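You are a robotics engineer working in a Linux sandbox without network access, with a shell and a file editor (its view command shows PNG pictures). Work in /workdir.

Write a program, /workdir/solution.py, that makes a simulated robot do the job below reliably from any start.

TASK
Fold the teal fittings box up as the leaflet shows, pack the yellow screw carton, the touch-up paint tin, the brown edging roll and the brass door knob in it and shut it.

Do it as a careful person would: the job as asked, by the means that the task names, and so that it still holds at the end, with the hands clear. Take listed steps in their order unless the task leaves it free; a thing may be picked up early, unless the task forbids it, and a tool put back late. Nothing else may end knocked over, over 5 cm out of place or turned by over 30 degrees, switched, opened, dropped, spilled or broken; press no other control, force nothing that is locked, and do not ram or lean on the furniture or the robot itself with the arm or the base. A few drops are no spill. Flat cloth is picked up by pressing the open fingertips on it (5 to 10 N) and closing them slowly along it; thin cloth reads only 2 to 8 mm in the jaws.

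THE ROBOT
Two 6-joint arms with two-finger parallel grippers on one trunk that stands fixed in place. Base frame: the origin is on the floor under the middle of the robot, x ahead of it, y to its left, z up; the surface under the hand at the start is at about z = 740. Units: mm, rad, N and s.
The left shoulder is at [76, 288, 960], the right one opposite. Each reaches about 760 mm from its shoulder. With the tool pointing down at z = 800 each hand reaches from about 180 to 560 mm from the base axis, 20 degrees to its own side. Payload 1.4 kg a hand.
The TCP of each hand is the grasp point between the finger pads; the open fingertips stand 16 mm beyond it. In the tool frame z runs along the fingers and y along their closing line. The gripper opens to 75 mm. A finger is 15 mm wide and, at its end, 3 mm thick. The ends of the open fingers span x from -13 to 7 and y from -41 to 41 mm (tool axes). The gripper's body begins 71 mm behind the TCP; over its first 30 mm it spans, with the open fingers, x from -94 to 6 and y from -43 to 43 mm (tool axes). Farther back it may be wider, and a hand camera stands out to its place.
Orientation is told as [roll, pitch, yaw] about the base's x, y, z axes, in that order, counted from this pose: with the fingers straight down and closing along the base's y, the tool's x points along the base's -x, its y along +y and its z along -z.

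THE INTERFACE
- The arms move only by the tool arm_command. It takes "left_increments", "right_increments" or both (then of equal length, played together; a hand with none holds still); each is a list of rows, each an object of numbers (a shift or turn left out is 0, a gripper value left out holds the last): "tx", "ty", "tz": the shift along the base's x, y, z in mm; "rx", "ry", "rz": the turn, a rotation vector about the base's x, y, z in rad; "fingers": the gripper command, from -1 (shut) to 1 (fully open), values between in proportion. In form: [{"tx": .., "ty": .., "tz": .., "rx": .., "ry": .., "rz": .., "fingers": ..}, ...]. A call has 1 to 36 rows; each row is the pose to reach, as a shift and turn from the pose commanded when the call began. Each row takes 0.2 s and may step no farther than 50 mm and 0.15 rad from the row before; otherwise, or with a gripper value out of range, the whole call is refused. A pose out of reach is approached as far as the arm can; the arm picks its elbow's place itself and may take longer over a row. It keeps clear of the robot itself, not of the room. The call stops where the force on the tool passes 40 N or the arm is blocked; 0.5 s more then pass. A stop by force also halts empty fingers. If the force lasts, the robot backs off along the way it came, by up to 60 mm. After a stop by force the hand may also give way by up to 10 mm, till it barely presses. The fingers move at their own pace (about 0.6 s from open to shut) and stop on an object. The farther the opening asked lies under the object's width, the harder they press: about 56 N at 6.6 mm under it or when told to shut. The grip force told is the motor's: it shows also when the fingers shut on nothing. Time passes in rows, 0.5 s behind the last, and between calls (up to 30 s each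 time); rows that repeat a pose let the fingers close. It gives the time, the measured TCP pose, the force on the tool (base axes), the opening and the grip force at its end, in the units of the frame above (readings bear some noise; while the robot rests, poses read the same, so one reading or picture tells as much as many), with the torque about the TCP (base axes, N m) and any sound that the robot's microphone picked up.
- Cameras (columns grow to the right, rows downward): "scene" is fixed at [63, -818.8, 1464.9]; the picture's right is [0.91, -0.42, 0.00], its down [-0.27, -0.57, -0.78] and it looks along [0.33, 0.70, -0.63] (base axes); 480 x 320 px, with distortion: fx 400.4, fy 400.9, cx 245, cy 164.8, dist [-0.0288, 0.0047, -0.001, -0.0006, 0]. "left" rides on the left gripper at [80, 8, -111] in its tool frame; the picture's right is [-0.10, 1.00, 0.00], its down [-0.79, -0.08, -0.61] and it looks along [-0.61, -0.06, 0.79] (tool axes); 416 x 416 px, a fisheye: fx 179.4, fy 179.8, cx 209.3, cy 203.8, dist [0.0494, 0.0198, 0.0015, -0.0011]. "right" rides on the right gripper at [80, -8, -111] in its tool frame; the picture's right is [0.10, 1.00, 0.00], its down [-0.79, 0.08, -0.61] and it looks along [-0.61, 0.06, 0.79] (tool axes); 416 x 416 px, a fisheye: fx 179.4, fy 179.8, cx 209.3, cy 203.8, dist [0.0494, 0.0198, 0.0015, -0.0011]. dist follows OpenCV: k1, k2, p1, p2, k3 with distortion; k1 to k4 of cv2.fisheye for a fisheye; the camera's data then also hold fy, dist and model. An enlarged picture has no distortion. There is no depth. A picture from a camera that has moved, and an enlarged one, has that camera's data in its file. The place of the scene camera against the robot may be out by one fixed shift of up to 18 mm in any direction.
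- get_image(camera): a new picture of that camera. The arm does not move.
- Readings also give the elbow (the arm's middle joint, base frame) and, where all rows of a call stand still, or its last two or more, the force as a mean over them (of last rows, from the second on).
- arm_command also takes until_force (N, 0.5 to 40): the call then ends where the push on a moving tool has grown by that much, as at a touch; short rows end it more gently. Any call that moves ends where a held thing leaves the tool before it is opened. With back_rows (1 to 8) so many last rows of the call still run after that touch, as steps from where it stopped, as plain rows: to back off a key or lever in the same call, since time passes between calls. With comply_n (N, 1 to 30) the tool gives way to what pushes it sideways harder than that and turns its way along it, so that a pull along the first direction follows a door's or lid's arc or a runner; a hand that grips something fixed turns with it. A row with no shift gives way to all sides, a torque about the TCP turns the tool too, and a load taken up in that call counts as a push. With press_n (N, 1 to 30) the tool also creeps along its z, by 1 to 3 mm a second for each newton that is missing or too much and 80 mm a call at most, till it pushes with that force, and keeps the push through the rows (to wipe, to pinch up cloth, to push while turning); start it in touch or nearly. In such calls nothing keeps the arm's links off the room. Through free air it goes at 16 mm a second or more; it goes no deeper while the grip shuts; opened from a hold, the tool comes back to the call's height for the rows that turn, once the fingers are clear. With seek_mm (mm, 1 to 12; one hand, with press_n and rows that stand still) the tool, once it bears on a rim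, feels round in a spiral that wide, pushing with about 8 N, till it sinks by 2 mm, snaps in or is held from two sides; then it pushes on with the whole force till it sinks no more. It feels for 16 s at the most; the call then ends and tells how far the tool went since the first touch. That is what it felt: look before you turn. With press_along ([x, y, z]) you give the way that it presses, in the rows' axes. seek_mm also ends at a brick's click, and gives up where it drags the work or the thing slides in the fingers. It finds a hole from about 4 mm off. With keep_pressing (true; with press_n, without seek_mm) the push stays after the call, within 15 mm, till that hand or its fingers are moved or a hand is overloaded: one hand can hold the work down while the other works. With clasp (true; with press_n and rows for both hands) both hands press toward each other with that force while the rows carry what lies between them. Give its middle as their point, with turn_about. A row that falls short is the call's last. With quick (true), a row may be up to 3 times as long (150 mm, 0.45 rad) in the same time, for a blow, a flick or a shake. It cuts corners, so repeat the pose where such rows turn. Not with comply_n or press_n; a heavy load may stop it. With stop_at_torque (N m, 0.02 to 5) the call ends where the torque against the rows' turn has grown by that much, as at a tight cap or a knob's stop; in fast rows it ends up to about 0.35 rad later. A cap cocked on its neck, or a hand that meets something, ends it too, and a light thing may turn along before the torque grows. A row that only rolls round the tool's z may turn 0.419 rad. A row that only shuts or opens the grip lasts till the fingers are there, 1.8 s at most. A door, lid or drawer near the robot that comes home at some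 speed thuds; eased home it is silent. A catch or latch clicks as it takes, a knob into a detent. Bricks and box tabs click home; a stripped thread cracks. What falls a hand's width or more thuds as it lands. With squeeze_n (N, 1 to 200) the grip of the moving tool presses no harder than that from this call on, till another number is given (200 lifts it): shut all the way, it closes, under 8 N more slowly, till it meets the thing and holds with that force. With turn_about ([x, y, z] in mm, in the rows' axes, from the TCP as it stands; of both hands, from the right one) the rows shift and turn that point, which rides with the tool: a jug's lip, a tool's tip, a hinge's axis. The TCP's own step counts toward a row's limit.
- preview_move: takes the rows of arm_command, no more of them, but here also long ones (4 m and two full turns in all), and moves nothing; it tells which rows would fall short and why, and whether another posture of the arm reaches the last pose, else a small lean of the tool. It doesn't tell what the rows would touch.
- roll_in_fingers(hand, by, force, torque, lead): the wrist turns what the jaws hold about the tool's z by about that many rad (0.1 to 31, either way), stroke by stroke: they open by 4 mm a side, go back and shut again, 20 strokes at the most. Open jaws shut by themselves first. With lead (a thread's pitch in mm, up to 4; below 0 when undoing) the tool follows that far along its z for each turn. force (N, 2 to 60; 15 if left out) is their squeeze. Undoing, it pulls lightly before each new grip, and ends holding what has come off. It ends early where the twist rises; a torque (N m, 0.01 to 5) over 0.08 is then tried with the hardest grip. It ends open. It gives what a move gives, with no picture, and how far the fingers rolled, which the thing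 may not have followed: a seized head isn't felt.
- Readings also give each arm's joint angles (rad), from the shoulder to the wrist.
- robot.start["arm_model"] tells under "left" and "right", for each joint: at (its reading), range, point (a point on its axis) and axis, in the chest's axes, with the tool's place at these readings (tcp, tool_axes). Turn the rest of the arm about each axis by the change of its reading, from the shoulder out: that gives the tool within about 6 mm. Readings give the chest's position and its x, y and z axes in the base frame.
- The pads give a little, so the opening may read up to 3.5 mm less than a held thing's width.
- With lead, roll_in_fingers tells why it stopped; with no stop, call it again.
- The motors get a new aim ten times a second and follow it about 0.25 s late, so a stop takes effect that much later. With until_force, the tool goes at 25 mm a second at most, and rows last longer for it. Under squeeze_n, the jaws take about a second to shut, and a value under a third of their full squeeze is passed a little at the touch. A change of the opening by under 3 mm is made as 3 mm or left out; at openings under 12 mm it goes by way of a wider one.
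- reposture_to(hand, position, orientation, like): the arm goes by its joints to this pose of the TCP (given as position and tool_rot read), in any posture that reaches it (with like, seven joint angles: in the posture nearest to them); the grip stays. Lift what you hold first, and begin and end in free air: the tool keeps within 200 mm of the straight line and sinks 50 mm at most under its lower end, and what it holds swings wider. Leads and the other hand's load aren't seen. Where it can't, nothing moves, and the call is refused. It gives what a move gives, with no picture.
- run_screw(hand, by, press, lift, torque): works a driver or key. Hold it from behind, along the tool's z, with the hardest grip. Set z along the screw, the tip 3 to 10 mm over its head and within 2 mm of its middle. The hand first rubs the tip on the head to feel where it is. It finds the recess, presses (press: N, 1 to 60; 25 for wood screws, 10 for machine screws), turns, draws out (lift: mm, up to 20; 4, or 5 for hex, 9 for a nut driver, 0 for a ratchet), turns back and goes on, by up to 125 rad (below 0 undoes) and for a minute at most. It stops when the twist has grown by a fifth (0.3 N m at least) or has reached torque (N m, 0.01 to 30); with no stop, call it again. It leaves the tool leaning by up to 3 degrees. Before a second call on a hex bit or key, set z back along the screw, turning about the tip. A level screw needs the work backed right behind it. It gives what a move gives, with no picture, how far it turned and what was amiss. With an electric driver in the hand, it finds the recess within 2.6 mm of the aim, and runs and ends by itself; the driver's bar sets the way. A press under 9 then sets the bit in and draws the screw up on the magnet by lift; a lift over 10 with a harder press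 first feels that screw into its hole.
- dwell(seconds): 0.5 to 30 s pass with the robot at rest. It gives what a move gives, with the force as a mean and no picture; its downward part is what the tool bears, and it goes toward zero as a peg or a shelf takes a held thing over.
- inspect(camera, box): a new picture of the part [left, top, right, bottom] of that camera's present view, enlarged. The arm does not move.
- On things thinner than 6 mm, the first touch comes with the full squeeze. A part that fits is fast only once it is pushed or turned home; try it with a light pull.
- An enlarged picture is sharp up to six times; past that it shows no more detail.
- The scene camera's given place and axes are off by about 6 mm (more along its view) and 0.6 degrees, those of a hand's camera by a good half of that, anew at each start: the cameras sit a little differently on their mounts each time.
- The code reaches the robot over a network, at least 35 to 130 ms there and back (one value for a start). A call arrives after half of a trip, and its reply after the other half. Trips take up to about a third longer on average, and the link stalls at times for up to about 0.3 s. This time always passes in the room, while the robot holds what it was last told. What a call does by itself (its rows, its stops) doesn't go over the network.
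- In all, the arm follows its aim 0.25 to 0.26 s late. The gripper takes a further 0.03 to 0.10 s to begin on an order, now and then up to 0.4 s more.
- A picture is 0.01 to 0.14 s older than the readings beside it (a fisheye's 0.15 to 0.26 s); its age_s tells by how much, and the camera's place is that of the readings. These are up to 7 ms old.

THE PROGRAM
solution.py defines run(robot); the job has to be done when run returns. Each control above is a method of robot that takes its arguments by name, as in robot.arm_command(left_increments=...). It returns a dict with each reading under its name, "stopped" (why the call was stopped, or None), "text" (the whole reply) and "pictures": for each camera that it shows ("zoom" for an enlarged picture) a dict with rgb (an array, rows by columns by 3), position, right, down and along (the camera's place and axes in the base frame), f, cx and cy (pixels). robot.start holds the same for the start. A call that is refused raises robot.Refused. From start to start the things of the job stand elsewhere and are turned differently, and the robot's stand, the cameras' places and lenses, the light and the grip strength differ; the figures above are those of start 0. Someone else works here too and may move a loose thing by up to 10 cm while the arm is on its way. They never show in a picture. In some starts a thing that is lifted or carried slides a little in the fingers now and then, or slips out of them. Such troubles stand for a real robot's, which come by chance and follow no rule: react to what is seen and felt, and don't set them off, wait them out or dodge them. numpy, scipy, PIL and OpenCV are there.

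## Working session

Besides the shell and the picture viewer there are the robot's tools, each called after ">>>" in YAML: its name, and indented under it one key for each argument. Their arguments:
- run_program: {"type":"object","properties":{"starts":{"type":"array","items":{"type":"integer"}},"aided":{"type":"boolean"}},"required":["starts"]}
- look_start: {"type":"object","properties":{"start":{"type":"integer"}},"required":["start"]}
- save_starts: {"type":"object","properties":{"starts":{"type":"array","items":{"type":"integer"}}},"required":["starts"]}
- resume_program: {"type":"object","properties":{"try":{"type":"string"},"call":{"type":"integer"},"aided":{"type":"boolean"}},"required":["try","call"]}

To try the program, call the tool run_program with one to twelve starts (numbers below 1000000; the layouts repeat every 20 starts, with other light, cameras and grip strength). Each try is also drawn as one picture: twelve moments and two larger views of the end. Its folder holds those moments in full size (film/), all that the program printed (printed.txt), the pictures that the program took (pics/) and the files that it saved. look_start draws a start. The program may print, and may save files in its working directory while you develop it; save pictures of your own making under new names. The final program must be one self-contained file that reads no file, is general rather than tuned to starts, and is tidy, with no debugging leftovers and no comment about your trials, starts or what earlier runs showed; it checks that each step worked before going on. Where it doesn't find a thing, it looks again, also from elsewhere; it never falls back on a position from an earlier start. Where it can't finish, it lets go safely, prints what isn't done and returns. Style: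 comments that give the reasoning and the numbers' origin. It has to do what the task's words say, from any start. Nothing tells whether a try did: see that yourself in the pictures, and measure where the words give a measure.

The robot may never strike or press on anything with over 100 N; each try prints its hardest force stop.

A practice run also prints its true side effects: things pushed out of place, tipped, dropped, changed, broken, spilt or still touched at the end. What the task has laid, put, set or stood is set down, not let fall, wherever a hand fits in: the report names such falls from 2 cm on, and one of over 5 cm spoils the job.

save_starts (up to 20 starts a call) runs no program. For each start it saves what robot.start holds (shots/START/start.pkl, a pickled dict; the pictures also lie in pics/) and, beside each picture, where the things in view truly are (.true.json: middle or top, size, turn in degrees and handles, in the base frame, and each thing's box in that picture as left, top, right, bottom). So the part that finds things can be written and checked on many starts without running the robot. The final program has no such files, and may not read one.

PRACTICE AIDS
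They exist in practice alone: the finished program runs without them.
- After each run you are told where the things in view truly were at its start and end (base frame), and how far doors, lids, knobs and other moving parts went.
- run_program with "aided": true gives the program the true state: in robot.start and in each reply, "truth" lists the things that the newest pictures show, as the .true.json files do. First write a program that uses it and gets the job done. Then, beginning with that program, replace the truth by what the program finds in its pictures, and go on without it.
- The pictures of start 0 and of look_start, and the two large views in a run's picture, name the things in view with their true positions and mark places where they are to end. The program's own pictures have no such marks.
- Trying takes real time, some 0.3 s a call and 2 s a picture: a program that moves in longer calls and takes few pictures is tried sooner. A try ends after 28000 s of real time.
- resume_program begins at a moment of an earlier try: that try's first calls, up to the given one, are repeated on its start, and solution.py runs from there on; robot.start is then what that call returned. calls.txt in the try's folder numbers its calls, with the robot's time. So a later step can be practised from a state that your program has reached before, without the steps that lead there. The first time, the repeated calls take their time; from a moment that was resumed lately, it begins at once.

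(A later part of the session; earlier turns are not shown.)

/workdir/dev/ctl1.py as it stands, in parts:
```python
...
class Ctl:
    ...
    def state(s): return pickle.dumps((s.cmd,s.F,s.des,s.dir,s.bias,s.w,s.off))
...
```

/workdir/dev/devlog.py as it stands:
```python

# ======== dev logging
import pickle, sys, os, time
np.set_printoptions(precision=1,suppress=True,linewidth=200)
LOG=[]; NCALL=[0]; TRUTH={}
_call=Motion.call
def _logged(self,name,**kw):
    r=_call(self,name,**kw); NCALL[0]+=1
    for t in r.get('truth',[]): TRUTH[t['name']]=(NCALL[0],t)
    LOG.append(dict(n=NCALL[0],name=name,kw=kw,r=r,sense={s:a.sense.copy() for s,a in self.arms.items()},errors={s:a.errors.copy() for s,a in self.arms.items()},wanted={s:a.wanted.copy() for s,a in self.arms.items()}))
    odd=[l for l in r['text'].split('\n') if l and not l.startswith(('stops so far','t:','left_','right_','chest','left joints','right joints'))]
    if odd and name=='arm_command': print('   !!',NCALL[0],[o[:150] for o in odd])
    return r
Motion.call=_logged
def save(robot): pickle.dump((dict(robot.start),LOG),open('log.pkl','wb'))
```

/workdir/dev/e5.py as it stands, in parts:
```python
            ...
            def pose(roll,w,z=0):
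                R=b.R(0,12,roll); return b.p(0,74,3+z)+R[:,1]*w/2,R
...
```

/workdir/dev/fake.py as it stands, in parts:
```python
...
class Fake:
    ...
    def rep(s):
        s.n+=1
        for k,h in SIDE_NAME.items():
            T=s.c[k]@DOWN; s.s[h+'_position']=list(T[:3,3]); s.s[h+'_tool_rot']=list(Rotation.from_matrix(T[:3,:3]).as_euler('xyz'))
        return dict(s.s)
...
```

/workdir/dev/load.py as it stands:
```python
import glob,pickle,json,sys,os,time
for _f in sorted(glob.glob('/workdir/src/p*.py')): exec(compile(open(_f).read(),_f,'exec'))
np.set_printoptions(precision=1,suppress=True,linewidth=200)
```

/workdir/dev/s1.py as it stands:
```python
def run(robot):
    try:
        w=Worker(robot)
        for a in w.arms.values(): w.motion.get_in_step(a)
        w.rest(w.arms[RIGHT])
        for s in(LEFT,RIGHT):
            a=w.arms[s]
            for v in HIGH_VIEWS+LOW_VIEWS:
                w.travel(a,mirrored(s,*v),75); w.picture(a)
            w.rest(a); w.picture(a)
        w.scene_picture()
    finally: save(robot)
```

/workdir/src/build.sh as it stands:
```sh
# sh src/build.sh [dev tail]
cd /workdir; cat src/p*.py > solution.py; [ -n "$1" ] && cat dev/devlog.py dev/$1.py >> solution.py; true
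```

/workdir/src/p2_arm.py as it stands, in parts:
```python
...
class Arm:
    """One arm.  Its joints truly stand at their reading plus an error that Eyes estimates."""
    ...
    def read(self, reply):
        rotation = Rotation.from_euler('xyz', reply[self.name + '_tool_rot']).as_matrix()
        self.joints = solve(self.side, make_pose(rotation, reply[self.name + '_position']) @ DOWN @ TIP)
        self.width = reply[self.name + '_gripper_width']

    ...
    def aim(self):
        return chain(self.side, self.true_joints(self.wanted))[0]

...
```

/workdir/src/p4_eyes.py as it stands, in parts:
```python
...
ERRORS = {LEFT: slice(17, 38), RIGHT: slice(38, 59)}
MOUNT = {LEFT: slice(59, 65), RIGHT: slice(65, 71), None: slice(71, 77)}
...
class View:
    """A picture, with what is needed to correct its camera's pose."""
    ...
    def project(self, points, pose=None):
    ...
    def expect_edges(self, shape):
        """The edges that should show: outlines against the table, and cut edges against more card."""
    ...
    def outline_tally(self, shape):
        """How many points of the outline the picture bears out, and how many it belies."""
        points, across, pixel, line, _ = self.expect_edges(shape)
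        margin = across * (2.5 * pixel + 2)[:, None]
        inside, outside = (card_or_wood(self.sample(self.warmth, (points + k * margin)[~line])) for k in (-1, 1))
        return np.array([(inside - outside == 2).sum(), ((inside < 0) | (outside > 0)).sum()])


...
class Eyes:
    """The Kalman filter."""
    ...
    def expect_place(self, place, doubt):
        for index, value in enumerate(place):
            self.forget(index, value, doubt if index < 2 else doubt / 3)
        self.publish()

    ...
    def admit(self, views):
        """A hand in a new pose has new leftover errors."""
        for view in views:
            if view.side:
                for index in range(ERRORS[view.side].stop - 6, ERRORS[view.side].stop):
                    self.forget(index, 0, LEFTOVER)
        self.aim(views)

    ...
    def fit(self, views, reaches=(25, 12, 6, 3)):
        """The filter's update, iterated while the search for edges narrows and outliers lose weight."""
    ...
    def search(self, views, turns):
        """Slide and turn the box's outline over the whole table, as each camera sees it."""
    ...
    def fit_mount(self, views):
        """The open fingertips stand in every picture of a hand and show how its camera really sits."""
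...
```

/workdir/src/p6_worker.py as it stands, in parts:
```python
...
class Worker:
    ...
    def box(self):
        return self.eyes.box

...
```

>>> run_program:
  starts: [0,2,3,7,8,12,14,15,16,17]
  aided: true

```text
start 0: the program ran to its end; ended at 116 s after 54 calls; force stops 0; side effects: none; picture: runs/039_start0/film.png
truly, at the start (base frame, mm): teal fittings box middle [331.0, -7.0, 741.0], turned -71.0 degrees; yellow screw carton middle [284.0, 270.0, 752.0], turned -108.0 degrees; teal fittings box inside top [332.0, -6.0, 743.0], turned -71.0 degrees; touch-up paint tin middle [196.0, 156.0, 755.0], turned -155.0 degrees; brown edging roll middle [515.0, -183.0, 751.0], turned -89.0 degrees; brass door knob middle [278.0, -347.0, 753.0], turned 77.0 degrees; teal fittings box left side middle [292.0, 108.0, 741.0], turned to 0.0 degrees (shut 90.0, open 0.0); teal fittings box left back ear middle [387.0, 140.0, 741.0], turned to 0.0 degrees (shut 90.0, open 0.0); teal fittings box back wall middle [426.0, 26.0, 741.0], turned to -0.0 degrees (shut 90.0, open 0.0); teal fittings box left front ear middle [195.0, 75.0, 741.0], turned to -0.0 degrees (shut 90.0, open 0.0); teal fittings box right front ear middle [272.0, -153.0, 741.0], turned to -0.0 degrees (shut 90.0, open 0.0); teal fittings box front wall middle [235.0, -39.0, 741.0], turned to -0.0 degrees (shut 90.0, open 0.0); teal fittings box right side middle [369.0, -121.0, 741.0], turned to 0.0 degrees (shut 90.0, open 0.0); teal fittings box wall top middle [209.0, -47.0, 741.0], turned to -0.0 degrees (shut 90.0, open 0.0); teal fittings box left lid wing middle [484.0, 162.0, 741.0], turned to 0.0 degrees (shut 90.0, open 0.0); teal fittings box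 lid middle [517.0, 56.0, 741.0], turned to 0.0 degrees (shut 90.0, open 0.0)
truly, at the end (base frame, mm): teal fittings box middle [331.0, -7.0, 741.0], turned -71.0 degrees; yellow screw carton middle [284.0, 270.0, 752.0], turned -108.0 degrees; teal fittings box inside top [332.0, -6.0, 743.0], turned -71.0 degrees; touch-up paint tin middle [196.0, 156.0, 755.0], turned -155.0 degrees; brown edging roll middle [515.0, -183.0, 751.0], turned -89.0 degrees; brass door knob middle [278.0, -347.0, 753.0], turned 77.0 degrees; teal fittings box right front ear middle [272.0, -153.0, 741.0], turned to -0.0 degrees (shut 90.0, open 0.0); teal fittings box left back ear middle [387.0, 140.0, 741.0], turned to 0.0 degrees (shut 90.0, open 0.0); teal fittings box left lid wing middle [484.0, 162.0, 741.0], turned to 0.0 degrees (shut 90.0, open 0.0); pin-on hinge middle [378.0, -855.0, 759.0], turned -90.0 degrees; teal fittings box right side middle [369.0, -121.0, 741.0], turned to 0.0 degrees (shut 90.0, open 0.0); teal fittings box left side middle [292.0, 108.0, 741.0], turned to 0.0 degrees (shut 90.0, open 0.0); fittings box leaflet middle [682.0, -353.0, 873.0], turned -91.0 degrees; teal fittings box left front ear middle [195.0, 75.0, 741.0], turned to -0.0 degrees (shut 90.0, open 0.0)
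truly, parts that move: teal fittings box left side turns from 90 (shut) to 0 (open) degrees: 0 at the start, 0 to 0 on the way, 0 at the end; teal fittings box left back ear turns from 90 (shut) to 0 (open) degrees: 0 at the start, 0 to 0 on the way, 0 at the end; teal fittings box back wall turns from 90 (shut) to 0 (open) degrees: -0 at the start, -0 to -0 on the way, -0 at the end; teal fittings box left front ear turns from 90 (shut) to 0 (open) degrees: -0 at the start, -0 to -0 on the way, -0 at the end; teal fittings box right front ear turns from 90 (shut) to 0 (open) degrees: -0 at the start, -0 to -0 on the way, -0 at the end; teal fittings box front wall turns from 90 (shut) to 0 (open) degrees: -0 at the start, -0 to -0 on the way, -0 at the end; teal fittings box right side turns from 90 (shut) to 0 (open) degrees: 0 at the start, 0 to 0 on the way, 0 at the end; teal fittings box wall top turns from 90 (shut) to 0 (open) degrees: -0 at the start, -0 to -0 on the way, -0 at the end

start 2: the program ran to its end; ended at 111 s after 54 calls; force stops 0; side effects: none; picture: runs/039_start2/film.png
truly, at the start (base frame, mm): teal fittings box middle [326.0, 55.0, 741.0], turned -76.0 degrees; yellow screw carton middle [374.0, 353.0, 752.0], turned 126.0 degrees; teal fittings box inside top [328.0, 55.0, 743.0], turned -76.0 degrees; touch-up paint tin middle [319.0, 249.0, 755.0], turned 159.0 degrees; brown edging roll middle [223.0, -197.0, 751.0], turned -22.0 degrees; brass door knob middle [489.0, -233.0, 753.0], turned -134.0 degrees; teal fittings box right side middle [356.0, -62.0, 741.0], turned to 0.0 degrees (shut 90.0, open 0.0); teal fittings box right front ear middle [257.0, -87.0, 741.0], turned to -0.0 degrees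 (shut 90.0, open 0.0); teal fittings box right back ear middle [453.0, -37.0, 741.0], turned to 0.0 degrees (shut 90.0, open 0.0); teal fittings box front wall middle [228.0, 30.0, 741.0], turned to -0.0 degrees (shut 90.0, open 0.0); teal fittings box left side middle [296.0, 172.0, 741.0], turned to 0.0 degrees (shut 90.0, open 0.0); teal fittings box left back ear middle [393.0, 196.0, 741.0], turned to 0.0 degrees (shut 90.0, open 0.0); teal fittings box wall top middle [202.0, 23.0, 741.0], turned to -0.0 degrees (shut 90.0, open 0.0); teal fittings box inner wall middle [176.0, 16.0, 741.0], turned to 0.0 degrees (shut 90.0, open 0.0); teal fittings box back wall middle [424.0, 79.0, 741.0], turned to -0.0 degrees (shut 90.0, open 0.0); teal fittings box left front ear middle [197.0, 146.0, 741.0], turned to -0.0 degrees (shut 90.0, open 0.0)
truly, at the end (base frame, mm): teal fittings box middle [326.0, 55.0, 741.0], turned -76.0 degrees; yellow screw carton middle [374.0, 353.0, 752.0], turned 126.0 degrees; teal fittings box inside top [328.0, 55.0, 743.0], turned -76.0 degrees; touch-up paint tin middle [319.0, 249.0, 755.0], turned 159.0 degrees; brown edging roll middle [223.0, -197.0, 751.0], turned -22.0 degrees; brass door knob middle [489.0, -233.0, 753.0], turned -134.0 degrees; teal fittings box left back ear middle [393.0, 196.0, 741.0], turned to 0.0 degrees (shut 90.0, open 0.0); teal fittings box left side middle [296.0, 172.0, 741.0], turned to 0.0 degrees (shut 90.0, open 0.0); teal fittings box left lid wing middle [492.0, 211.0, 741.0], turned to 0.0 degrees (shut 90.0, open 0.0); pin-on hinge middle [379.0, -805.0, 759.0], turned -90.0 degrees; teal fittings box left front ear middle [197.0, 146.0, 741.0], turned to -0.0 degrees (shut 90.0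, open 0.0); fittings box leaflet middle [650.0, -311.0, 873.0], turned -89.0 degrees; teal fittings box right front ear middle [257.0, -87.0, 741.0], turned to -0.0 degrees (shut 90.0, open 0.0); teal fittings box back wall middle [424.0, 79.0, 741.0], turned to -0.0 degrees (shut 90.0, open 0.0); teal fittings box right side middle [356.0, -62.0, 741.0], turned to 0.0 degrees (shut 90.0, open 0.0); teal fittings box lid middle [516.0, 103.0, 741.0], turned to 0.0 degrees (shut 90.0, open 0.0)
truly, parts that move: teal fittings box right side turns from 90 (shut) to 0 (open) degrees: 0 at the start, 0 to 0 on the way, 0 at the end; teal fittings box right front ear turns from 90 (shut) to 0 (open) degrees: -0 at the start, -0 to -0 on the way, -0 at the end; teal fittings box right back ear turns from 90 (shut) to 0 (open) degrees: 0 at the start, 0 to 0 on the way, 0 at the end; teal fittings box front wall turns from 90 (shut) to 0 (open) degrees: -0 at the start, -0 to -0 on the way, -0 at the end; teal fittings box left side turns from 90 (shut) to 0 (open) degrees: 0 at the start, 0 to 0 on the way, 0 at the end; teal fittings box left back ear turns from 90 (shut) to 0 (open) degrees: 0 at the start, 0 to 0 on the way, 0 at the end; teal fittings box wall top turns from 90 (shut) to 0 (open) degrees: -0 at the start, -0 to -0 on the way, -0 at the end; teal fittings box inner wall turns from 90 (shut) to 0 (open) degrees: 0 at the start, 0 to 0 on the way, 0 at the end

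start 3: the program ran to its end; ended at 114 s after 54 calls; force stops 0; side effects: none; picture: runs/039_start3/film.png
truly, at the start (base frame, mm): teal fittings box middle [420.0, -74.0, 741.0], turned -81.0 degrees; yellow screw carton middle [476.0, 127.0, 752.0], turned -160.0 degrees; teal fittings box inside top [422.0, -74.0, 743.0], turned -81.0 degrees; touch-up paint tin middle [489.0, 246.0, 755.0], turned -41.0 degrees; brown edging roll middle [494.0, -368.0, 751.0], turned 76.0 degrees; brass door knob middle [341.0, -436.0, 753.0], turned 174.0 degrees; teal fittings box right front ear middle [338.0, -209.0, 741.0], turned to -0.0 degrees (shut 90.0, open 0.0); teal fittings box right side middle [440.0, -193.0, 741.0], turned to 0.0 degrees (shut 90.0, open 0.0); teal fittings box wall top middle [294.0, -94.0, 741.0], turned to -0.0 degrees (shut 90.0, open 0.0); teal fittings box inner wall middle [267.0, -99.0, 741.0], turned to -0.0 degrees (shut 90.0, open 0.0); teal fittings box front wall middle [321.0, -90.0, 741.0], turned to -0.0 degrees (shut 90.0, open 0.0); teal fittings box right back ear middle [538.0, -177.0, 741.0], turned to 0.0 degrees (shut 90.0, open 0.0); teal fittings box left front ear middle [300.0, 29.0, 741.0], turned to -0.0 degrees (shut 90.0, open 0.0); teal fittings box back wall middle [520.0, -58.0, 741.0], turned to -0.0 degrees (shut 90.0, open 0.0); teal fittings box left side middle [401.0, 45.0, 741.0], turned to 0.0 degrees (shut 90.0, open 0.0); teal fittings box right lid wing middle [635.0, -151.0, 741.0], turned to 0.0 degrees (shut 90.0, open 0.0)
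truly, at the end (base frame, mm): teal fittings box middle [420.0, -74.0, 741.0], turned -81.0 degrees; yellow screw carton middle [476.0, 127.0, 752.0], turned -160.0 degrees; teal fittings box inside top [422.0, -74.0, 743.0], turned -81.0 degrees; touch-up paint tin middle [489.0, 246.0, 755.0], turned -41.0 degrees; brown edging roll middle [494.0, -368.0, 751.0], turned 76.0 degrees; brass door knob middle [341.0, -436.0, 753.0], turned 174.0 degrees; teal fittings box right front ear middle [338.0, -209.0, 741.0], turned to -0.0 degrees (shut 90.0, open 0.0); teal fittings box right side middle [440.0, -193.0, 741.0], turned to 0.0 degrees (shut 90.0, open 0.0); fittings box leaflet middle [704.0, -468.0, 873.0], turned -85.0 degrees; teal fittings box inner wall middle [267.0, -99.0, 741.0], turned to -0.0 degrees (shut 90.0, open 0.0); teal fittings box right back ear middle [538.0, -177.0, 741.0], turned to 0.0 degrees (shut 90.0, open 0.0); teal fittings box wall top middle [294.0, -94.0, 741.0], turned to -0.0 degrees (shut 90.0, open 0.0); teal fittings box front wall middle [321.0, -90.0, 741.0], turned to -0.0 degrees (shut 90.0, open 0.0)
truly, parts that move: teal fittings box right front ear turns from 90 (shut) to 0 (open) degrees: -0 at the start, -0 to -0 on the way, -0 at the end; teal fittings box right side turns from 90 (shut) to 0 (open) degrees: 0 at the start, 0 to 0 on the way, 0 at the end; teal fittings box wall top turns from 90 (shut) to 0 (open) degrees: -0 at the start, -0 to -0 on the way, -0 at the end; teal fittings box inner wall turns from 90 (shut) to 0 (open) degrees: -0 at the start, -0 to -0 on the way, -0 at the end; teal fittings box front wall turns from 90 (shut) to 0 (open) degrees: -0 at the start, -0 to -0 on the way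, -0 at the end; teal fittings box right back ear turns from 90 (shut) to 0 (open) degrees: 0 at the start, 0 to 0 on the way, 0 at the end; teal fittings box left front ear turns from 90 (shut) to 0 (open) degrees: -0 at the start, -0 to -0 on the way, -0 at the end; teal fittings box back wall turns from 90 (shut) to 0 (open) degrees: -0 at the start, -0 to -0 on the way, -0 at the end

start 7: the program ran to its end; ended at 115 s after 54 calls; force stops 0; side effects: none; picture: runs/039_start7/film.png
truly, at the start (base frame, mm): teal fittings box middle [341.0, 18.0, 741.0], turned -88.0 degrees; yellow screw carton middle [373.0, 303.0, 752.0], turned 123.0 degrees; teal fittings box inside top [343.0, 18.0, 743.0], turned -88.0 degrees; touch-up paint tin middle [558.0, 207.0, 755.0], turned 92.0 degrees; brown edging roll middle [442.0, -299.0, 751.0], turned -145.0 degrees; brass door knob middle [274.0, -196.0, 753.0], turned 48.0 degrees; teal fittings box right side middle [347.0, -103.0, 741.0], turned to 0.0 degrees (shut 90.0, open 0.0); teal fittings box right front ear middle [244.0, -107.0, 741.0], turned to -0.0 degrees (shut 90.0, open 0.0); teal fittings box left side middle [336.0, 138.0, 741.0], turned to 0.0 degrees (shut 90.0, open 0.0); teal fittings box right back ear middle [447.0, -98.0, 741.0], turned to 0.0 degrees (shut 90.0, open 0.0); teal fittings box left front ear middle [234.0, 134.0, 741.0], turned to -0.0 degrees (shut 90.0, open 0.0); teal fittings box front wall middle [241.0, 13.0, 741.0], turned to -0.0 degrees (shut 90.0, open 0.0); teal fittings box wall top middle [213.0, 12.0, 741.0], turned to -0.0 degrees (shut 90.0, open 0.0); teal fittings box left back ear middle [436.0, 142.0, 741.0], turned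 to 0.0 degrees (shut 90.0, open 0.0); teal fittings box inner wall middle [186.0, 11.0, 741.0], turned to 0.0 degrees (shut 90.0, open 0.0); teal fittings box back wall middle [442.0, 22.0, 741.0], turned to -0.0 degrees (shut 90.0, open 0.0)
truly, at the end (base frame, mm): teal fittings box middle [341.0, 18.0, 741.0], turned -88.0 degrees; yellow screw carton middle [373.0, 303.0, 752.0], turned 123.0 degrees; teal fittings box inside top [343.0, 18.0, 743.0], turned -88.0 degrees; touch-up paint tin middle [558.0, 207.0, 755.0], turned 92.0 degrees; brown edging roll middle [442.0, -299.0, 751.0], turned -145.0 degrees; brass door knob middle [274.0, -196.0, 753.0], turned 48.0 degrees; pin-on hinge middle [379.0, -805.0, 759.0], turned -90.0 degrees; teal fittings box left side middle [336.0, 138.0, 741.0], turned to 0.0 degrees (shut 90.0, open 0.0); teal fittings box left front ear middle [234.0, 134.0, 741.0], turned to -0.0 degrees (shut 90.0, open 0.0); fittings box leaflet middle [659.0, -334.0, 873.0], turned -85.0 degrees; teal fittings box left back ear middle [436.0, 142.0, 741.0], turned to 0.0 degrees (shut 90.0, open 0.0); teal fittings box right front ear middle [244.0, -107.0, 741.0], turned to -0.0 degrees (shut 90.0, open 0.0); teal fittings box right side middle [347.0, -103.0, 741.0], turned to 0.0 degrees (shut 90.0, open 0.0); teal fittings box right back ear middle [447.0, -98.0, 741.0], turned to 0.0 degrees (shut 90.0, open 0.0); teal fittings box left lid wing middle [536.0, 136.0, 741.0], turned to 0.0 degrees (shut 90.0, open 0.0)
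truly, parts that move: teal fittings box right side turns from 90 (shut) to 0 (open) degrees: 0 at the start, 0 to 0 on the way, 0 at the end; teal fittings box right front ear turns from 90 (shut) to 0 (open) degrees: -0 at the start, -0 to -0 on the way, -0 at the end; teal fittings box left side turns from 90 (shut) to 0 (open) degrees: 0 at the start, 0 to 0 on the way, 0 at the end; teal fittings box right back ear turns from 90 (shut) to 0 (open) degrees: 0 at the start, 0 to 0 on the way, 0 at the end; teal fittings box left front ear turns from 90 (shut) to 0 (open) degrees: -0 at the start, -0 to -0 on the way, -0 at the end; teal fittings box front wall turns from 90 (shut) to 0 (open) degrees: -0 at the start, -0 to -0 on the way, -0 at the end; teal fittings box wall top turns from 90 (shut) to 0 (open) degrees: -0 at the start, -0 to -0 on the way, -0 at the end; teal fittings box left back ear turns from 90 (shut) to 0 (open) degrees: 0 at the start, 0 to 0 on the way, 0 at the end

start 8: the program ran to its end; ended at 119 s after 54 calls; force stops 0; side effects: none; picture: runs/039_start8/film.png
truly, at the start (base frame, mm): teal fittings box middle [430.0, 68.0, 741.0], turned -100.0 degrees; yellow screw carton middle [602.0, 316.0, 752.0], turned -62.0 degrees; teal fittings box inside top [432.0, 67.0, 743.0], turned -100.0 degrees; touch-up paint tin middle [488.0, 359.0, 755.0], turned -23.0 degrees; brown edging roll middle [382.0, -269.0, 751.0], turned -27.0 degrees; brass door knob middle [345.0, -99.0, 753.0], turned -63.0 degrees; teal fittings box right front ear middle [308.0, -33.0, 741.0], turned to -0.0 degrees (shut 90.0, open 0.0); teal fittings box right side middle [408.0, -51.0, 741.0], turned to 0.0 degrees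 (shut 90.0, open 0.0); teal fittings box wall top middle [304.0, 91.0, 741.0], turned to -0.0 degrees (shut 90.0, open 0.0); teal fittings box inner wall middle [278.0, 95.0, 741.0], turned to 0.0 degrees (shut 90.0, open 0.0); teal fittings box front wall middle [331.0, 86.0, 741.0], turned to -0.0 degrees (shut 90.0, open 0.0); teal fittings box right back ear middle [507.0, -69.0, 741.0], turned to 0.0 degrees (shut 90.0, open 0.0); teal fittings box left front ear middle [351.0, 205.0, 741.0], turned to -0.0 degrees (shut 90.0, open 0.0); teal fittings box back wall middle [529.0, 50.0, 741.0], turned to -0.0 degrees (shut 90.0, open 0.0); teal fittings box left side middle [452.0, 186.0, 741.0], turned to 0.0 degrees (shut 90.0, open 0.0); teal fittings box right lid wing middle [606.0, -77.0, 741.0], turned to 0.0 degrees (shut 90.0, open 0.0)
truly, at the end (base frame, mm): teal fittings box middle [430.0, 68.0, 741.0], turned -100.0 degrees; yellow screw carton middle [602.0, 316.0, 752.0], turned -62.0 degrees; teal fittings box inside top [432.0, 67.0, 743.0], turned -100.0 degrees; touch-up paint tin middle [488.0, 359.0, 755.0], turned -23.0 degrees; brown edging roll middle [382.0, -269.0, 751.0], turned -27.0 degrees; brass door knob middle [345.0, -99.0, 753.0], turned -63.0 degrees; teal fittings box left front ear middle [351.0, 205.0, 741.0], turned to -0.0 degrees (shut 90.0, open 0.0); pin-on hinge middle [478.0, -755.0, 759.0], turned -90.0 degrees; teal fittings box left side middle [452.0, 186.0, 741.0], turned to 0.0 degrees (shut 90.0, open 0.0); teal fittings box inner wall middle [278.0, 95.0, 741.0], turned to 0.0 degrees (shut 90.0, open 0.0); teal fittings box wall top middle [304.0, 91.0, 741.0], turned to -0.0 degrees (shut 90.0, open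 0.0); teal fittings box front wall middle [331.0, 86.0, 741.0], turned to -0.0 degrees (shut 90.0, open 0.0); teal fittings box left back ear middle [550.0, 168.0, 741.0], turned to 0.0 degrees (shut 90.0, open 0.0); pin-on hinge middle [478.0, -865.0, 759.0], turned -90.0 degrees
truly, parts that move: teal fittings box right front ear turns from 90 (shut) to 0 (open) degrees: -0 at the start, -0 to -0 on the way, -0 at the end; teal fittings box right side turns from 90 (shut) to 0 (open) degrees: 0 at the start, 0 to 0 on the way, 0 at the end; teal fittings box wall top turns from 90 (shut) to 0 (open) degrees: -0 at the start, -0 to -0 on the way, -0 at the end; teal fittings box inner wall turns from 90 (shut) to 0 (open) degrees: 0 at the start, 0 to 0 on the way, 0 at the end; teal fittings box front wall turns from 90 (shut) to 0 (open) degrees: -0 at the start, -0 to -0 on the way, -0 at the end; teal fittings box right back ear turns from 90 (shut) to 0 (open) degrees: 0 at the start, 0 to 0 on the way, 0 at the end; teal fittings box left front ear turns from 90 (shut) to 0 (open) degrees: -0 at the start, -0 to -0 on the way, -0 at the end; teal fittings box back wall turns from 90 (shut) to 0 (open) degrees: -0 at the start, -0 to -0 on the way, -0 at the end

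start 12: the program ran to its end; ended at 113 s after 54 calls; force stops 0; side effects: none; picture: runs/039_start12/film.png
truly, at the start (base frame, mm): teal fittings box middle [472.0, 91.0, 741.0], turned -58.0 degrees; yellow screw carton middle [470.0, 358.0, 752.0], turned -50.0 degrees; teal fittings box inside top [473.0, 92.0, 743.0], turned -58.0 degrees; touch-up paint tin middle [559.0, 372.0, 755.0], turned 23.0 degrees; brown edging roll middle [492.0, -179.0, 751.0], turned -29.0 degrees; brass door knob middle [575.0, -147.0, 753.0], turned -1.0 degrees; teal fittings box left back ear middle [492.0, 247.0, 741.0], turned to 0.0 degrees (shut 90.0, open 0.0); teal fittings box right front ear middle [450.0, -65.0, 741.0], turned to -0.0 degrees (shut 90.0, open 0.0)
truly, at the end (base frame, mm): teal fittings box middle [472.0, 91.0, 741.0], turned -58.0 degrees; yellow screw carton middle [470.0, 358.0, 752.0], turned -50.0 degrees; teal fittings box inside top [473.0, 92.0, 743.0], turned -58.0 degrees; touch-up paint tin middle [559.0, 372.0, 755.0], turned 23.0 degrees; brown edging roll middle [492.0, -179.0, 751.0], turned -29.0 degrees; brass door knob middle [575.0, -147.0, 753.0], turned -1.0 degrees; teal fittings box left back ear middle [492.0, 247.0, 741.0], turned to 0.0 degrees (shut 90.0, open 0.0); teal fittings box left side middle [407.0, 193.0, 741.0], turned to 0.0 degrees (shut 90.0, open 0.0); teal fittings box left lid wing middle [581.0, 291.0, 741.0], turned to 0.0 degrees (shut 90.0, open 0.0); teal fittings box left front ear middle [321.0, 138.0, 741.0], turned to -0.0 degrees (shut 90.0, open 0.0); pin-on hinge middle [528.0, -805.0, 759.0], turned -90.0 degrees; teal fittings box back wall middle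 [557.0, 145.0, 741.0], turned to -0.0 degrees (shut 90.0, open 0.0)
truly, parts that move: teal fittings box left back ear turns from 90 (shut) to 0 (open) degrees: 0 at the start, 0 to 0 on the way, 0 at the end; teal fittings box right front ear turns from 90 (shut) to 0 (open) degrees: -0 at the start, -0 to -0 on the way, -0 at the end; teal fittings box left side turns from 90 (shut) to 0 (open) degrees: 0 at the start, 0 to 0 on the way, 0 at the end; teal fittings box left front ear turns from 90 (shut) to 0 (open) degrees: -0 at the start, -0 to -0 on the way, -0 at the end; teal fittings box front wall turns from 90 (shut) to 0 (open) degrees: -0 at the start, -0 to -0 on the way, -0 at the end; teal fittings box wall top turns from 90 (shut) to 0 (open) degrees: -0 at the start, -0 to -0 on the way, -0 at the end; teal fittings box inner wall turns from 90 (shut) to 0 (open) degrees: 0 at the start, 0 to 0 on the way, 0 at the end; teal fittings box back wall turns from 90 (shut) to 0 (open) degrees: -0 at the start, -0 to -0 on the way, -0 at the end

start 14: the program ran to its end; ended at 110 s after 54 calls; force stops 0; side effects: none; picture: runs/039_start14/film.png
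truly, at the start (base frame, mm): teal fittings box middle [475.0, 60.0, 741.0], turned -53.0 degrees; yellow screw carton middle [522.0, 370.0, 752.0], turned -32.0 degrees; teal fittings box inside top [477.0, 61.0, 743.0], turned -53.0 degrees; touch-up paint tin middle [366.0, 263.0, 755.0], turned 94.0 degrees; brown edging roll middle [605.0, -235.0, 751.0], turned -82.0 degrees; brass door knob middle [568.0, -104.0, 753.0], turned -26.0 degrees; teal fittings box left side middle [403.0, 157.0, 741.0], turned to 0.0 degrees (shut 90.0, open 0.0); teal fittings box left back ear middle [484.0, 217.0, 741.0], turned to 0.0 degrees (shut 90.0, open 0.0); teal fittings box left front ear middle [321.0, 95.0, 741.0], turned to -0.0 degrees (shut 90.0, open 0.0); teal fittings box left lid wing middle [569.0, 268.0, 741.0], turned to 0.0 degrees (shut 90.0, open 0.0); teal fittings box back wall middle [556.0, 120.0, 741.0], turned to -0.0 degrees (shut 90.0, open 0.0); teal fittings box lid middle [633.0, 177.0, 741.0], turned to 0.0 degrees (shut 90.0, open 0.0); teal fittings box front wall middle [395.0, 0.0, 741.0], turned to -0.0 degrees (shut 90.0, open 0.0); teal fittings box wall top middle [373.0, -17.0, 741.0], turned to -0.0 degrees (shut 90.0, open 0.0); teal fittings box inner wall middle [351.0, -33.0, 741.0], turned to 0.0 degrees (shut 90.0, open 0.0); teal fittings box lid flap middle [706.0, 232.0, 741.0], turned to 0.0 degrees (shut 90.0, open 0.0)
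truly, at the end (base frame, mm): teal fittings box middle [475.0, 60.0, 741.0], turned -53.0 degrees; yellow screw carton middle [522.0, 370.0, 752.0], turned -32.0 degrees; teal fittings box inside top [477.0, 61.0, 743.0], turned -53.0 degrees; touch-up paint tin middle [366.0, 263.0, 755.0], turned 94.0 degrees; brown edging roll middle [605.0, -235.0, 751.0], turned -82.0 degrees; brass door knob middle [568.0, -104.0, 753.0], turned -26.0 degrees; teal fittings box left back ear middle [484.0, 217.0, 741.0], turned to 0.0 degrees (shut 90.0, open 0.0); teal fittings box left side middle [403.0, 157.0, 741.0], turned to 0.0 degrees (shut 90.0, open 0.0); teal fittings box left lid wing middle [569.0, 268.0, 741.0], turned to 0.0 degrees (shut 90.0, open 0.0); pin-on hinge middle [529.0, -755.0, 759.0], turned -90.0 degrees; teal fittings box left front ear middle [321.0, 95.0, 741.0], turned to -0.0 degrees (shut 90.0, open 0.0); teal fittings box right front ear middle [465.0, -98.0, 741.0], turned to -0.0 degrees (shut 90.0, open 0.0)
truly, parts that move: teal fittings box left side turns from 90 (shut) to 0 (open) degrees: 0 at the start, 0 to 0 on the way, 0 at the end; teal fittings box left back ear turns from 90 (shut) to 0 (open) degrees: 0 at the start, 0 to 0 on the way, 0 at the end; teal fittings box left front ear turns from 90 (shut) to 0 (open) degrees: -0 at the start, -0 to -0 on the way, -0 at the end; teal fittings box left lid wing turns from 90 (shut) to 0 (open) degrees: 0 at the start, 0 to 0 on the way, 0 at the end; teal fittings box back wall turns from 90 (shut) to 0 (open) degrees: -0 at the start, -0 to -0 on the way, -0 at the end; teal fittings box lid turns from 90 (shut) to 0 (open) degrees: 0 at the start, 0 to 0 on the way, 0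 at the end; teal fittings box front wall turns from 90 (shut) to 0 (open) degrees: -0 at the start, -0 to -0 on the way, -0 at the end; teal fittings box wall top turns from 90 (shut) to 0 (open) degrees: -0 at the start, -0 to -0 on the way, -0 at the end

start 15: the program ran to its end; ended at 113 s after 54 calls; force stops 0; side effects: none; picture: runs/039_start15/film.png
truly, at the start (base frame, mm): teal fittings box middle [353.0, -181.0, 741.0], turned -45.0 degrees; yellow screw carton middle [349.0, 58.0, 752.0], turned 30.0 degrees; teal fittings box inside top [354.0, -180.0, 743.0], turned -45.0 degrees; touch-up paint tin middle [649.0, 149.0, 755.0], turned 90.0 degrees; brown edging roll middle [287.0, -444.0, 751.0], turned 70.0 degrees; brass door knob middle [476.0, -452.0, 753.0], turned -157.0 degrees; teal fittings box left back ear middle [339.0, -25.0, 741.0], turned to 0.0 degrees (shut 90.0, open 0.0); teal fittings box left side middle [268.0, -95.0, 741.0], turned to 0.0 degrees (shut 90.0, open 0.0); teal fittings box left lid wing middle [416.0, 38.0, 741.0], turned to 0.0 degrees (shut 90.0, open 0.0); teal fittings box wall top middle [262.0, -271.0, 741.0], turned to -0.0 degrees (shut 90.0, open 0.0); teal fittings box front wall middle [282.0, -252.0, 741.0], turned to -0.0 degrees (shut 90.0, open 0.0); teal fittings box inner wall middle [243.0, -290.0, 741.0], turned to 0.0 degrees (shut 90.0, open 0.0); teal fittings box back wall middle [424.0, -110.0, 741.0], turned to -0.0 degrees (shut 90.0, open 0.0); teal fittings box left front ear middle [195.0, -168.0, 741.0], turned to -0.0 degrees (shut 90.0, open 0.0); teal fittings box right front ear middle [366.0, -339.0, 741.0], turned to -0.0 degrees (shut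 90.0, open 0.0); teal fittings box lid middle [492.0, -42.0, 741.0], turned to 0.0 degrees (shut 90.0, open 0.0)
truly, at the end (base frame, mm): teal fittings box middle [353.0, -181.0, 741.0], turned -45.0 degrees; yellow screw carton middle [349.0, 58.0, 752.0], turned 30.0 degrees; teal fittings box inside top [354.0, -180.0, 743.0], turned -45.0 degrees; touch-up paint tin middle [649.0, 149.0, 755.0], turned 90.0 degrees; brown edging roll middle [287.0, -444.0, 751.0], turned 70.0 degrees; brass door knob middle [476.0, -452.0, 753.0], turned -157.0 degrees; teal fittings box right front ear middle [366.0, -339.0, 741.0], turned to -0.0 degrees (shut 90.0, open 0.0); teal fittings box inner wall middle [243.0, -290.0, 741.0], turned to 0.0 degrees (shut 90.0, open 0.0); teal fittings box wall top middle [262.0, -271.0, 741.0], turned to -0.0 degrees (shut 90.0, open 0.0); teal fittings box front wall middle [282.0, -252.0, 741.0], turned to -0.0 degrees (shut 90.0, open 0.0); teal fittings box right side middle [438.0, -266.0, 741.0], turned to 0.0 degrees (shut 90.0, open 0.0); teal fittings box left front ear middle [195.0, -168.0, 741.0], turned to -0.0 degrees (shut 90.0, open 0.0); teal fittings box right back ear middle [509.0, -195.0, 741.0], turned to 0.0 degrees (shut 90.0, open 0.0); fittings box leaflet middle [696.0, -482.0, 873.0], turned -89.0 degrees; teal fittings box left side middle [268.0, -95.0, 741.0], turned to 0.0 degrees (shut 90.0, open 0.0); teal fittings box back wall middle [424.0, -110.0, 741.0], turned to -0.0 degrees (shut 90.0, open 0.0)
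truly, parts that move: teal fittings box left back ear turns from 90 (shut) to 0 (open) degrees: 0 at the start, 0 to 0 on the way, 0 at the end; teal fittings box left side turns from 90 (shut) to 0 (open) degrees: 0 at the start, 0 to 0 on the way, 0 at the end; teal fittings box left lid wing turns from 90 (shut) to 0 (open) degrees: 0 at the start, 0 to 0 on the way, 0 at the end; teal fittings box wall top turns from 90 (shut) to 0 (open) degrees: -0 at the start, -0 to -0 on the way, -0 at the end; teal fittings box front wall turns from 90 (shut) to 0 (open) degrees: -0 at the start, -0 to -0 on the way, -0 at the end; teal fittings box inner wall turns from 90 (shut) to 0 (open) degrees: 0 at the start, 0 to 0 on the way, 0 at the end; teal fittings box back wall turns from 90 (shut) to 0 (open) degrees: -0 at the start, -0 to -0 on the way, -0 at the end; teal fittings box left front ear turns from 90 (shut) to 0 (open) degrees: -0 at the start, -0 to -0 on the way, -0 at the end

start 16: the program ran to its end; ended at 111 s after 54 calls; force stops 0; side effects: none; picture: runs/039_start16/film.png
truly, at the start (base frame, mm): teal fittings box middle [442.0, 107.0, 741.0], turned -79.0 degrees; yellow screw carton middle [437.0, 311.0, 752.0], turned 33.0 degrees; teal fittings box inside top [443.0, 108.0, 743.0], turned -79.0 degrees; touch-up paint tin middle [347.0, 461.0, 755.0], turned 75.0 degrees; brown edging roll middle [370.0, -259.0, 751.0], turned 89.0 degrees; brass door knob middle [504.0, -150.0, 753.0], turned -70.0 degrees; teal fittings box left front ear middle [319.0, 207.0, 741.0], turned to -0.0 degrees (shut 90.0, open 0.0); teal fittings box right front ear middle [363.0, -30.0, 741.0], turned to -0.0 degrees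 (shut 90.0, open 0.0); teal fittings box inner wall middle [289.0, 79.0, 741.0], turned to 0.0 degrees (shut 90.0, open 0.0); teal fittings box wall top middle [316.0, 84.0, 741.0], turned to -0.0 degrees (shut 90.0, open 0.0); teal fittings box left side middle [419.0, 226.0, 741.0], turned to 0.0 degrees (shut 90.0, open 0.0); teal fittings box front wall middle [343.0, 89.0, 741.0], turned to -0.0 degrees (shut 90.0, open 0.0); teal fittings box right side middle [464.0, -11.0, 741.0], turned to 0.0 degrees (shut 90.0, open 0.0); teal fittings box left back ear middle [518.0, 244.0, 741.0], turned to 0.0 degrees (shut 90.0, open 0.0); teal fittings box back wall middle [541.0, 126.0, 741.0], turned to -0.0 degrees (shut 90.0, open 0.0); teal fittings box right back ear middle [562.0, 8.0, 741.0], turned to 0.0 degrees (shut 90.0, open 0.0)
truly, at the end (base frame, mm): teal fittings box middle [442.0, 107.0, 741.0], turned -79.0 degrees; yellow screw carton middle [437.0, 311.0, 752.0], turned 33.0 degrees; teal fittings box inside top [443.0, 108.0, 743.0], turned -79.0 degrees; touch-up paint tin middle [347.0, 461.0, 755.0], turned 75.0 degrees; brown edging roll middle [370.0, -259.0, 751.0], turned 89.0 degrees; brass door knob middle [504.0, -150.0, 753.0], turned -70.0 degrees; teal fittings box left front ear middle [319.0, 207.0, 741.0], turned to -0.0 degrees (shut 90.0, open 0.0); teal fittings box left side middle [419.0, 226.0, 741.0], turned to 0.0 degrees (shut 90.0, open 0.0); pin-on hinge middle [428.0, -755.0, 759.0], turned -90.0 degrees; teal fittings box left back ear middle [518.0, 244.0, 741.0], turned to 0.0 degrees (shut 90.0, open 0.0); teal fittings box left lid wing middle [617.0, 253.0, 741.0], turned to 0.0 degrees (shut 90.0, open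 0.0); teal fittings box front wall middle [343.0, 89.0, 741.0], turned to -0.0 degrees (shut 90.0, open 0.0); teal fittings box wall top middle [316.0, 84.0, 741.0], turned to -0.0 degrees (shut 90.0, open 0.0); pin-on hinge middle [428.0, -865.0, 759.0], turned -90.0 degrees; teal fittings box inner wall middle [289.0, 79.0, 741.0], turned to 0.0 degrees (shut 90.0, open 0.0); teal fittings box back wall middle [541.0, 126.0, 741.0], turned to -0.0 degrees (shut 90.0, open 0.0)
truly, parts that move: teal fittings box left front ear turns from 90 (shut) to 0 (open) degrees: -0 at the start, -0 to -0 on the way, -0 at the end; teal fittings box right front ear turns from 90 (shut) to 0 (open) degrees: -0 at the start, -0 to -0 on the way, -0 at the end; teal fittings box inner wall turns from 90 (shut) to 0 (open) degrees: 0 at the start, 0 to 0 on the way, 0 at the end; teal fittings box wall top turns from 90 (shut) to 0 (open) degrees: -0 at the start, -0 to -0 on the way, -0 at the end; teal fittings box left side turns from 90 (shut) to 0 (open) degrees: 0 at the start, 0 to 0 on the way, 0 at the end; teal fittings box front wall turns from 90 (shut) to 0 (open) degrees: -0 at the start, -0 to -0 on the way, -0 at the end; teal fittings box right side turns from 90 (shut) to 0 (open) degrees: 0 at the start, 0 to 0 on the way, 0 at the end; teal fittings box left back ear turns from 90 (shut) to 0 (open) degrees: 0 at the start, 0 to 0 on the way, 0 at the end

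start 17: the program ran to its end; ended at 115 s after 54 calls; force stops 0; side effects: none; picture: runs/039_start17/film.png
truly, at the start (base frame, mm): teal fittings box middle [308.0, -64.0, 741.0], turned -117.0 degrees; yellow screw carton middle [312.0, 137.0, 752.0], turned 87.0 degrees; teal fittings box inside top [309.0, -65.0, 743.0], turned -117.0 degrees; touch-up paint tin middle [448.0, 114.0, 755.0], turned 46.0 degrees; brown edging roll middle [482.0, -363.0, 751.0], turned 56.0 degrees; brass door knob middle [413.0, -302.0, 753.0], turned 177.0 degrees; teal fittings box right back ear middle [341.0, -217.0, 741.0], turned to 0.0 degrees (shut 90.0, open 0.0); teal fittings box left front ear middle [272.0, 90.0, 741.0], turned to -0.0 degrees (shut 90.0, open 0.0); teal fittings box front wall middle [218.0, -18.0, 741.0], turned to -0.0 degrees (shut 90.0, open 0.0); teal fittings box left side middle [363.0, 43.0, 741.0], turned to 0.0 degrees (shut 90.0, open 0.0); teal fittings box right side middle [252.0, -172.0, 741.0], turned to 0.0 degrees (shut 90.0, open 0.0); teal fittings box wall top middle [194.0, -5.0, 741.0], turned to -0.0 degrees (shut 90.0, open 0.0); teal fittings box inner wall middle [170.0, 7.0, 741.0], turned to -0.0 degrees (shut 90.0, open 0.0); teal fittings box right lid wing middle [434.0, -254.0, 741.0], turned to 0.0 degrees (shut 90.0, open 0.0); teal fittings box back wall middle [397.0, -111.0, 741.0], turned to -0.0 degrees (shut 90.0, open 0.0); teal fittings box lid middle [482.0, -154.0, 741.0], turned to 0.0 degrees (shut 90.0, open 0.0)
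truly, at the end (base frame, mm): teal fittings box middle [308.0, -64.0, 741.0], turned -117.0 degrees; yellow screw carton middle [312.0, 137.0, 752.0], turned 87.0 degrees; teal fittings box inside top [309.0, -65.0, 743.0], turned -117.0 degrees; touch-up paint tin middle [448.0, 114.0, 755.0], turned 46.0 degrees; brown edging roll middle [482.0, -363.0, 751.0], turned 56.0 degrees; brass door knob middle [413.0, -302.0, 753.0], turned 177.0 degrees; teal fittings box right lid wing middle [434.0, -254.0, 741.0], turned to 0.0 degrees (shut 90.0, open 0.0); teal fittings box right back ear middle [341.0, -217.0, 741.0], turned to 0.0 degrees (shut 90.0, open 0.0); teal fittings box right side middle [252.0, -172.0, 741.0], turned to 0.0 degrees (shut 90.0, open 0.0); fittings box leaflet middle [671.0, -466.0, 873.0], turned -83.0 degrees; teal fittings box lid middle [482.0, -154.0, 741.0], turned to 0.0 degrees (shut 90.0, open 0.0); teal fittings box back wall middle [397.0, -111.0, 741.0], turned to -0.0 degrees (shut 90.0, open 0.0); teal fittings box right front ear middle [161.0, -124.0, 741.0], turned to -0.0 degrees (shut 90.0, open 0.0); teal fittings box lid flap middle [563.0, -196.0, 741.0], turned to 0.0 degrees (shut 90.0, open 0.0); teal fittings box left front ear middle [272.0, 90.0, 741.0], turned to -0.0 degrees (shut 90.0, open 0.0)
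truly, parts that move: teal fittings box right back ear turns from 90 (shut) to 0 (open) degrees: 0 at the start, 0 to 0 on the way, 0 at the end; teal fittings box left front ear turns from 90 (shut) to 0 (open) degrees: -0 at the start, -0 to -0 on the way, -0 at the end; teal fittings box front wall turns from 90 (shut) to 0 (open) degrees: -0 at the start, -0 to -0 on the way, -0 at the end; teal fittings box left side turns from 90 (shut) to 0 (open) degrees: 0 at the start, 0 to 0 on the way, 0 at the end; teal fittings box right side turns from 90 (shut) to 0 (open) degrees: 0 at the start, 0 to 0 on the way, 0 at the end; teal fittings box wall top turns from 90 (shut) to 0 (open) degrees: -0 at the start, -0 to -0 on the way, -0 at the end; teal fittings box inner wall turns from 90 (shut) to 0 (open) degrees: -0 at the start, -0 to -0 on the way, -0 at the end; teal fittings box right lid wing turns from 90 (shut) to 0 (open) degrees: 0 at the start, 0 to 0 on the way, 0 at the end
```

```bash
cd /workdir
cat > dev/rep.py <<'E'
exec(open('/workdir/dev/load.py').read())
def views_of(run):
    st,LOG=pickle.load(open(f'/workdir/runs/{run}/log.pkl','rb')); out=[]; T={}
    for t in st.get('truth',[]): T[t['name']]=t
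    for e in LOG:
        r=e['r']
        for t in r.get('truth',[]): T[t['name']]=t
        for cam,p in r.get('pictures',{}).items():
            a=None
            if cam in('left','right'):
                a=Arm(1 if cam=='left' else -1); a.read(r); a.sense=e['sense'][a.side]
            v=View(p,a); v.truth=dict(T); v.n=e['n']; out.append(v)
    return st,out
def trueplace(T):
    b=T['teal fittings box']; return np.array([*b['centre'][:2],(b['yaw']+270)%360-180])
def draw(v,shape,scale=2):
    im=cv2.resize(np.clip(v.rgb[...,::-1]*1.2,0,255).astype(np.uint8),None,fx=scale,fy=scale,interpolation=cv2.INTER_CUBIC)
    P,ac,px,line,ow=v.expect_edges(shape)
    for p,l in zip(v.project(P),line):
        if abs(p).max()<3000: cv2.circle(im,tuple(int(x) for x in (p+.5)*scale),1,(255,0,255) if l else (0,0,255),-1)
    return im
def sheet(ims,cols,f='/workdir/dev/a.png'):
    h,w=max(i.shape[0] for i in ims),max(i.shape[1] for i in ims)
    ims=[np.pad(i,((0,h-i.shape[0]),(0,w-i.shape[1]),(0,0))) for i in ims]
    while len(ims)%cols: ims.append(ims[0]*0)
    cv2.imwrite(f,np.vstack([np.hstack(ims[i:i+cols]) for i in range(0,len(ims),cols)]))
def calibrate(V,verbose=False):
    arms={s:Arm(s) for s in(1,-1)}; E=Eyes(arms)
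    first=V[:2]; E.aim(first); E.expect_place(E.search(first,np.arange(-180,180,6)),35)
    if verbose: print('search',E.box.place)
    for i,v in enumerate(V):
        E.admit([v]); pre=v.pose.copy(); t0=time.time()
        E.fit([v],(50,30,18,10,5,3))
        if verbose: print(i,v.side,E.box.place,v.outline_tally(E.box),(v.pose[:3,3]-pre[:3,3]),'left',E.state[ERRORS[v.side]][-6:]*1000 if v.side else '',round(time.time()-t0,2))
    for s in arms: E.fit_mount([v for v in V if v.side==s])
    return E
E
python3 - <<'E'
exec(open('dev/rep.py').read())
st,V=views_of('039_start0'); print(trueplace(V[0].truth))
E=calibrate(V,True)
for s in(1,-1): print(E.state[ERRORS[s]][:15]*1000,E.state[MOUNT[s]]*[1,1,1,1e3,1e3,1e3])
E.aim(V); sheet([draw(v,E.box,1) for v in V[:12]],4)
E
```

```text
Traceback (most recent call last):
  File "<stdin>", line 2, in <module>
  File "<string>", line 11, in views_of
  File "/workdir/src/p2_arm.py", line 74, in read
    rotation = Rotation.from_euler('xyz', reply[self.name + '_tool_rot']).as_matrix()
                                          ~~~~~^^^^^^^^^^^^^^^^^^^^^^^^^
KeyError: 'left_tool_rot'
```

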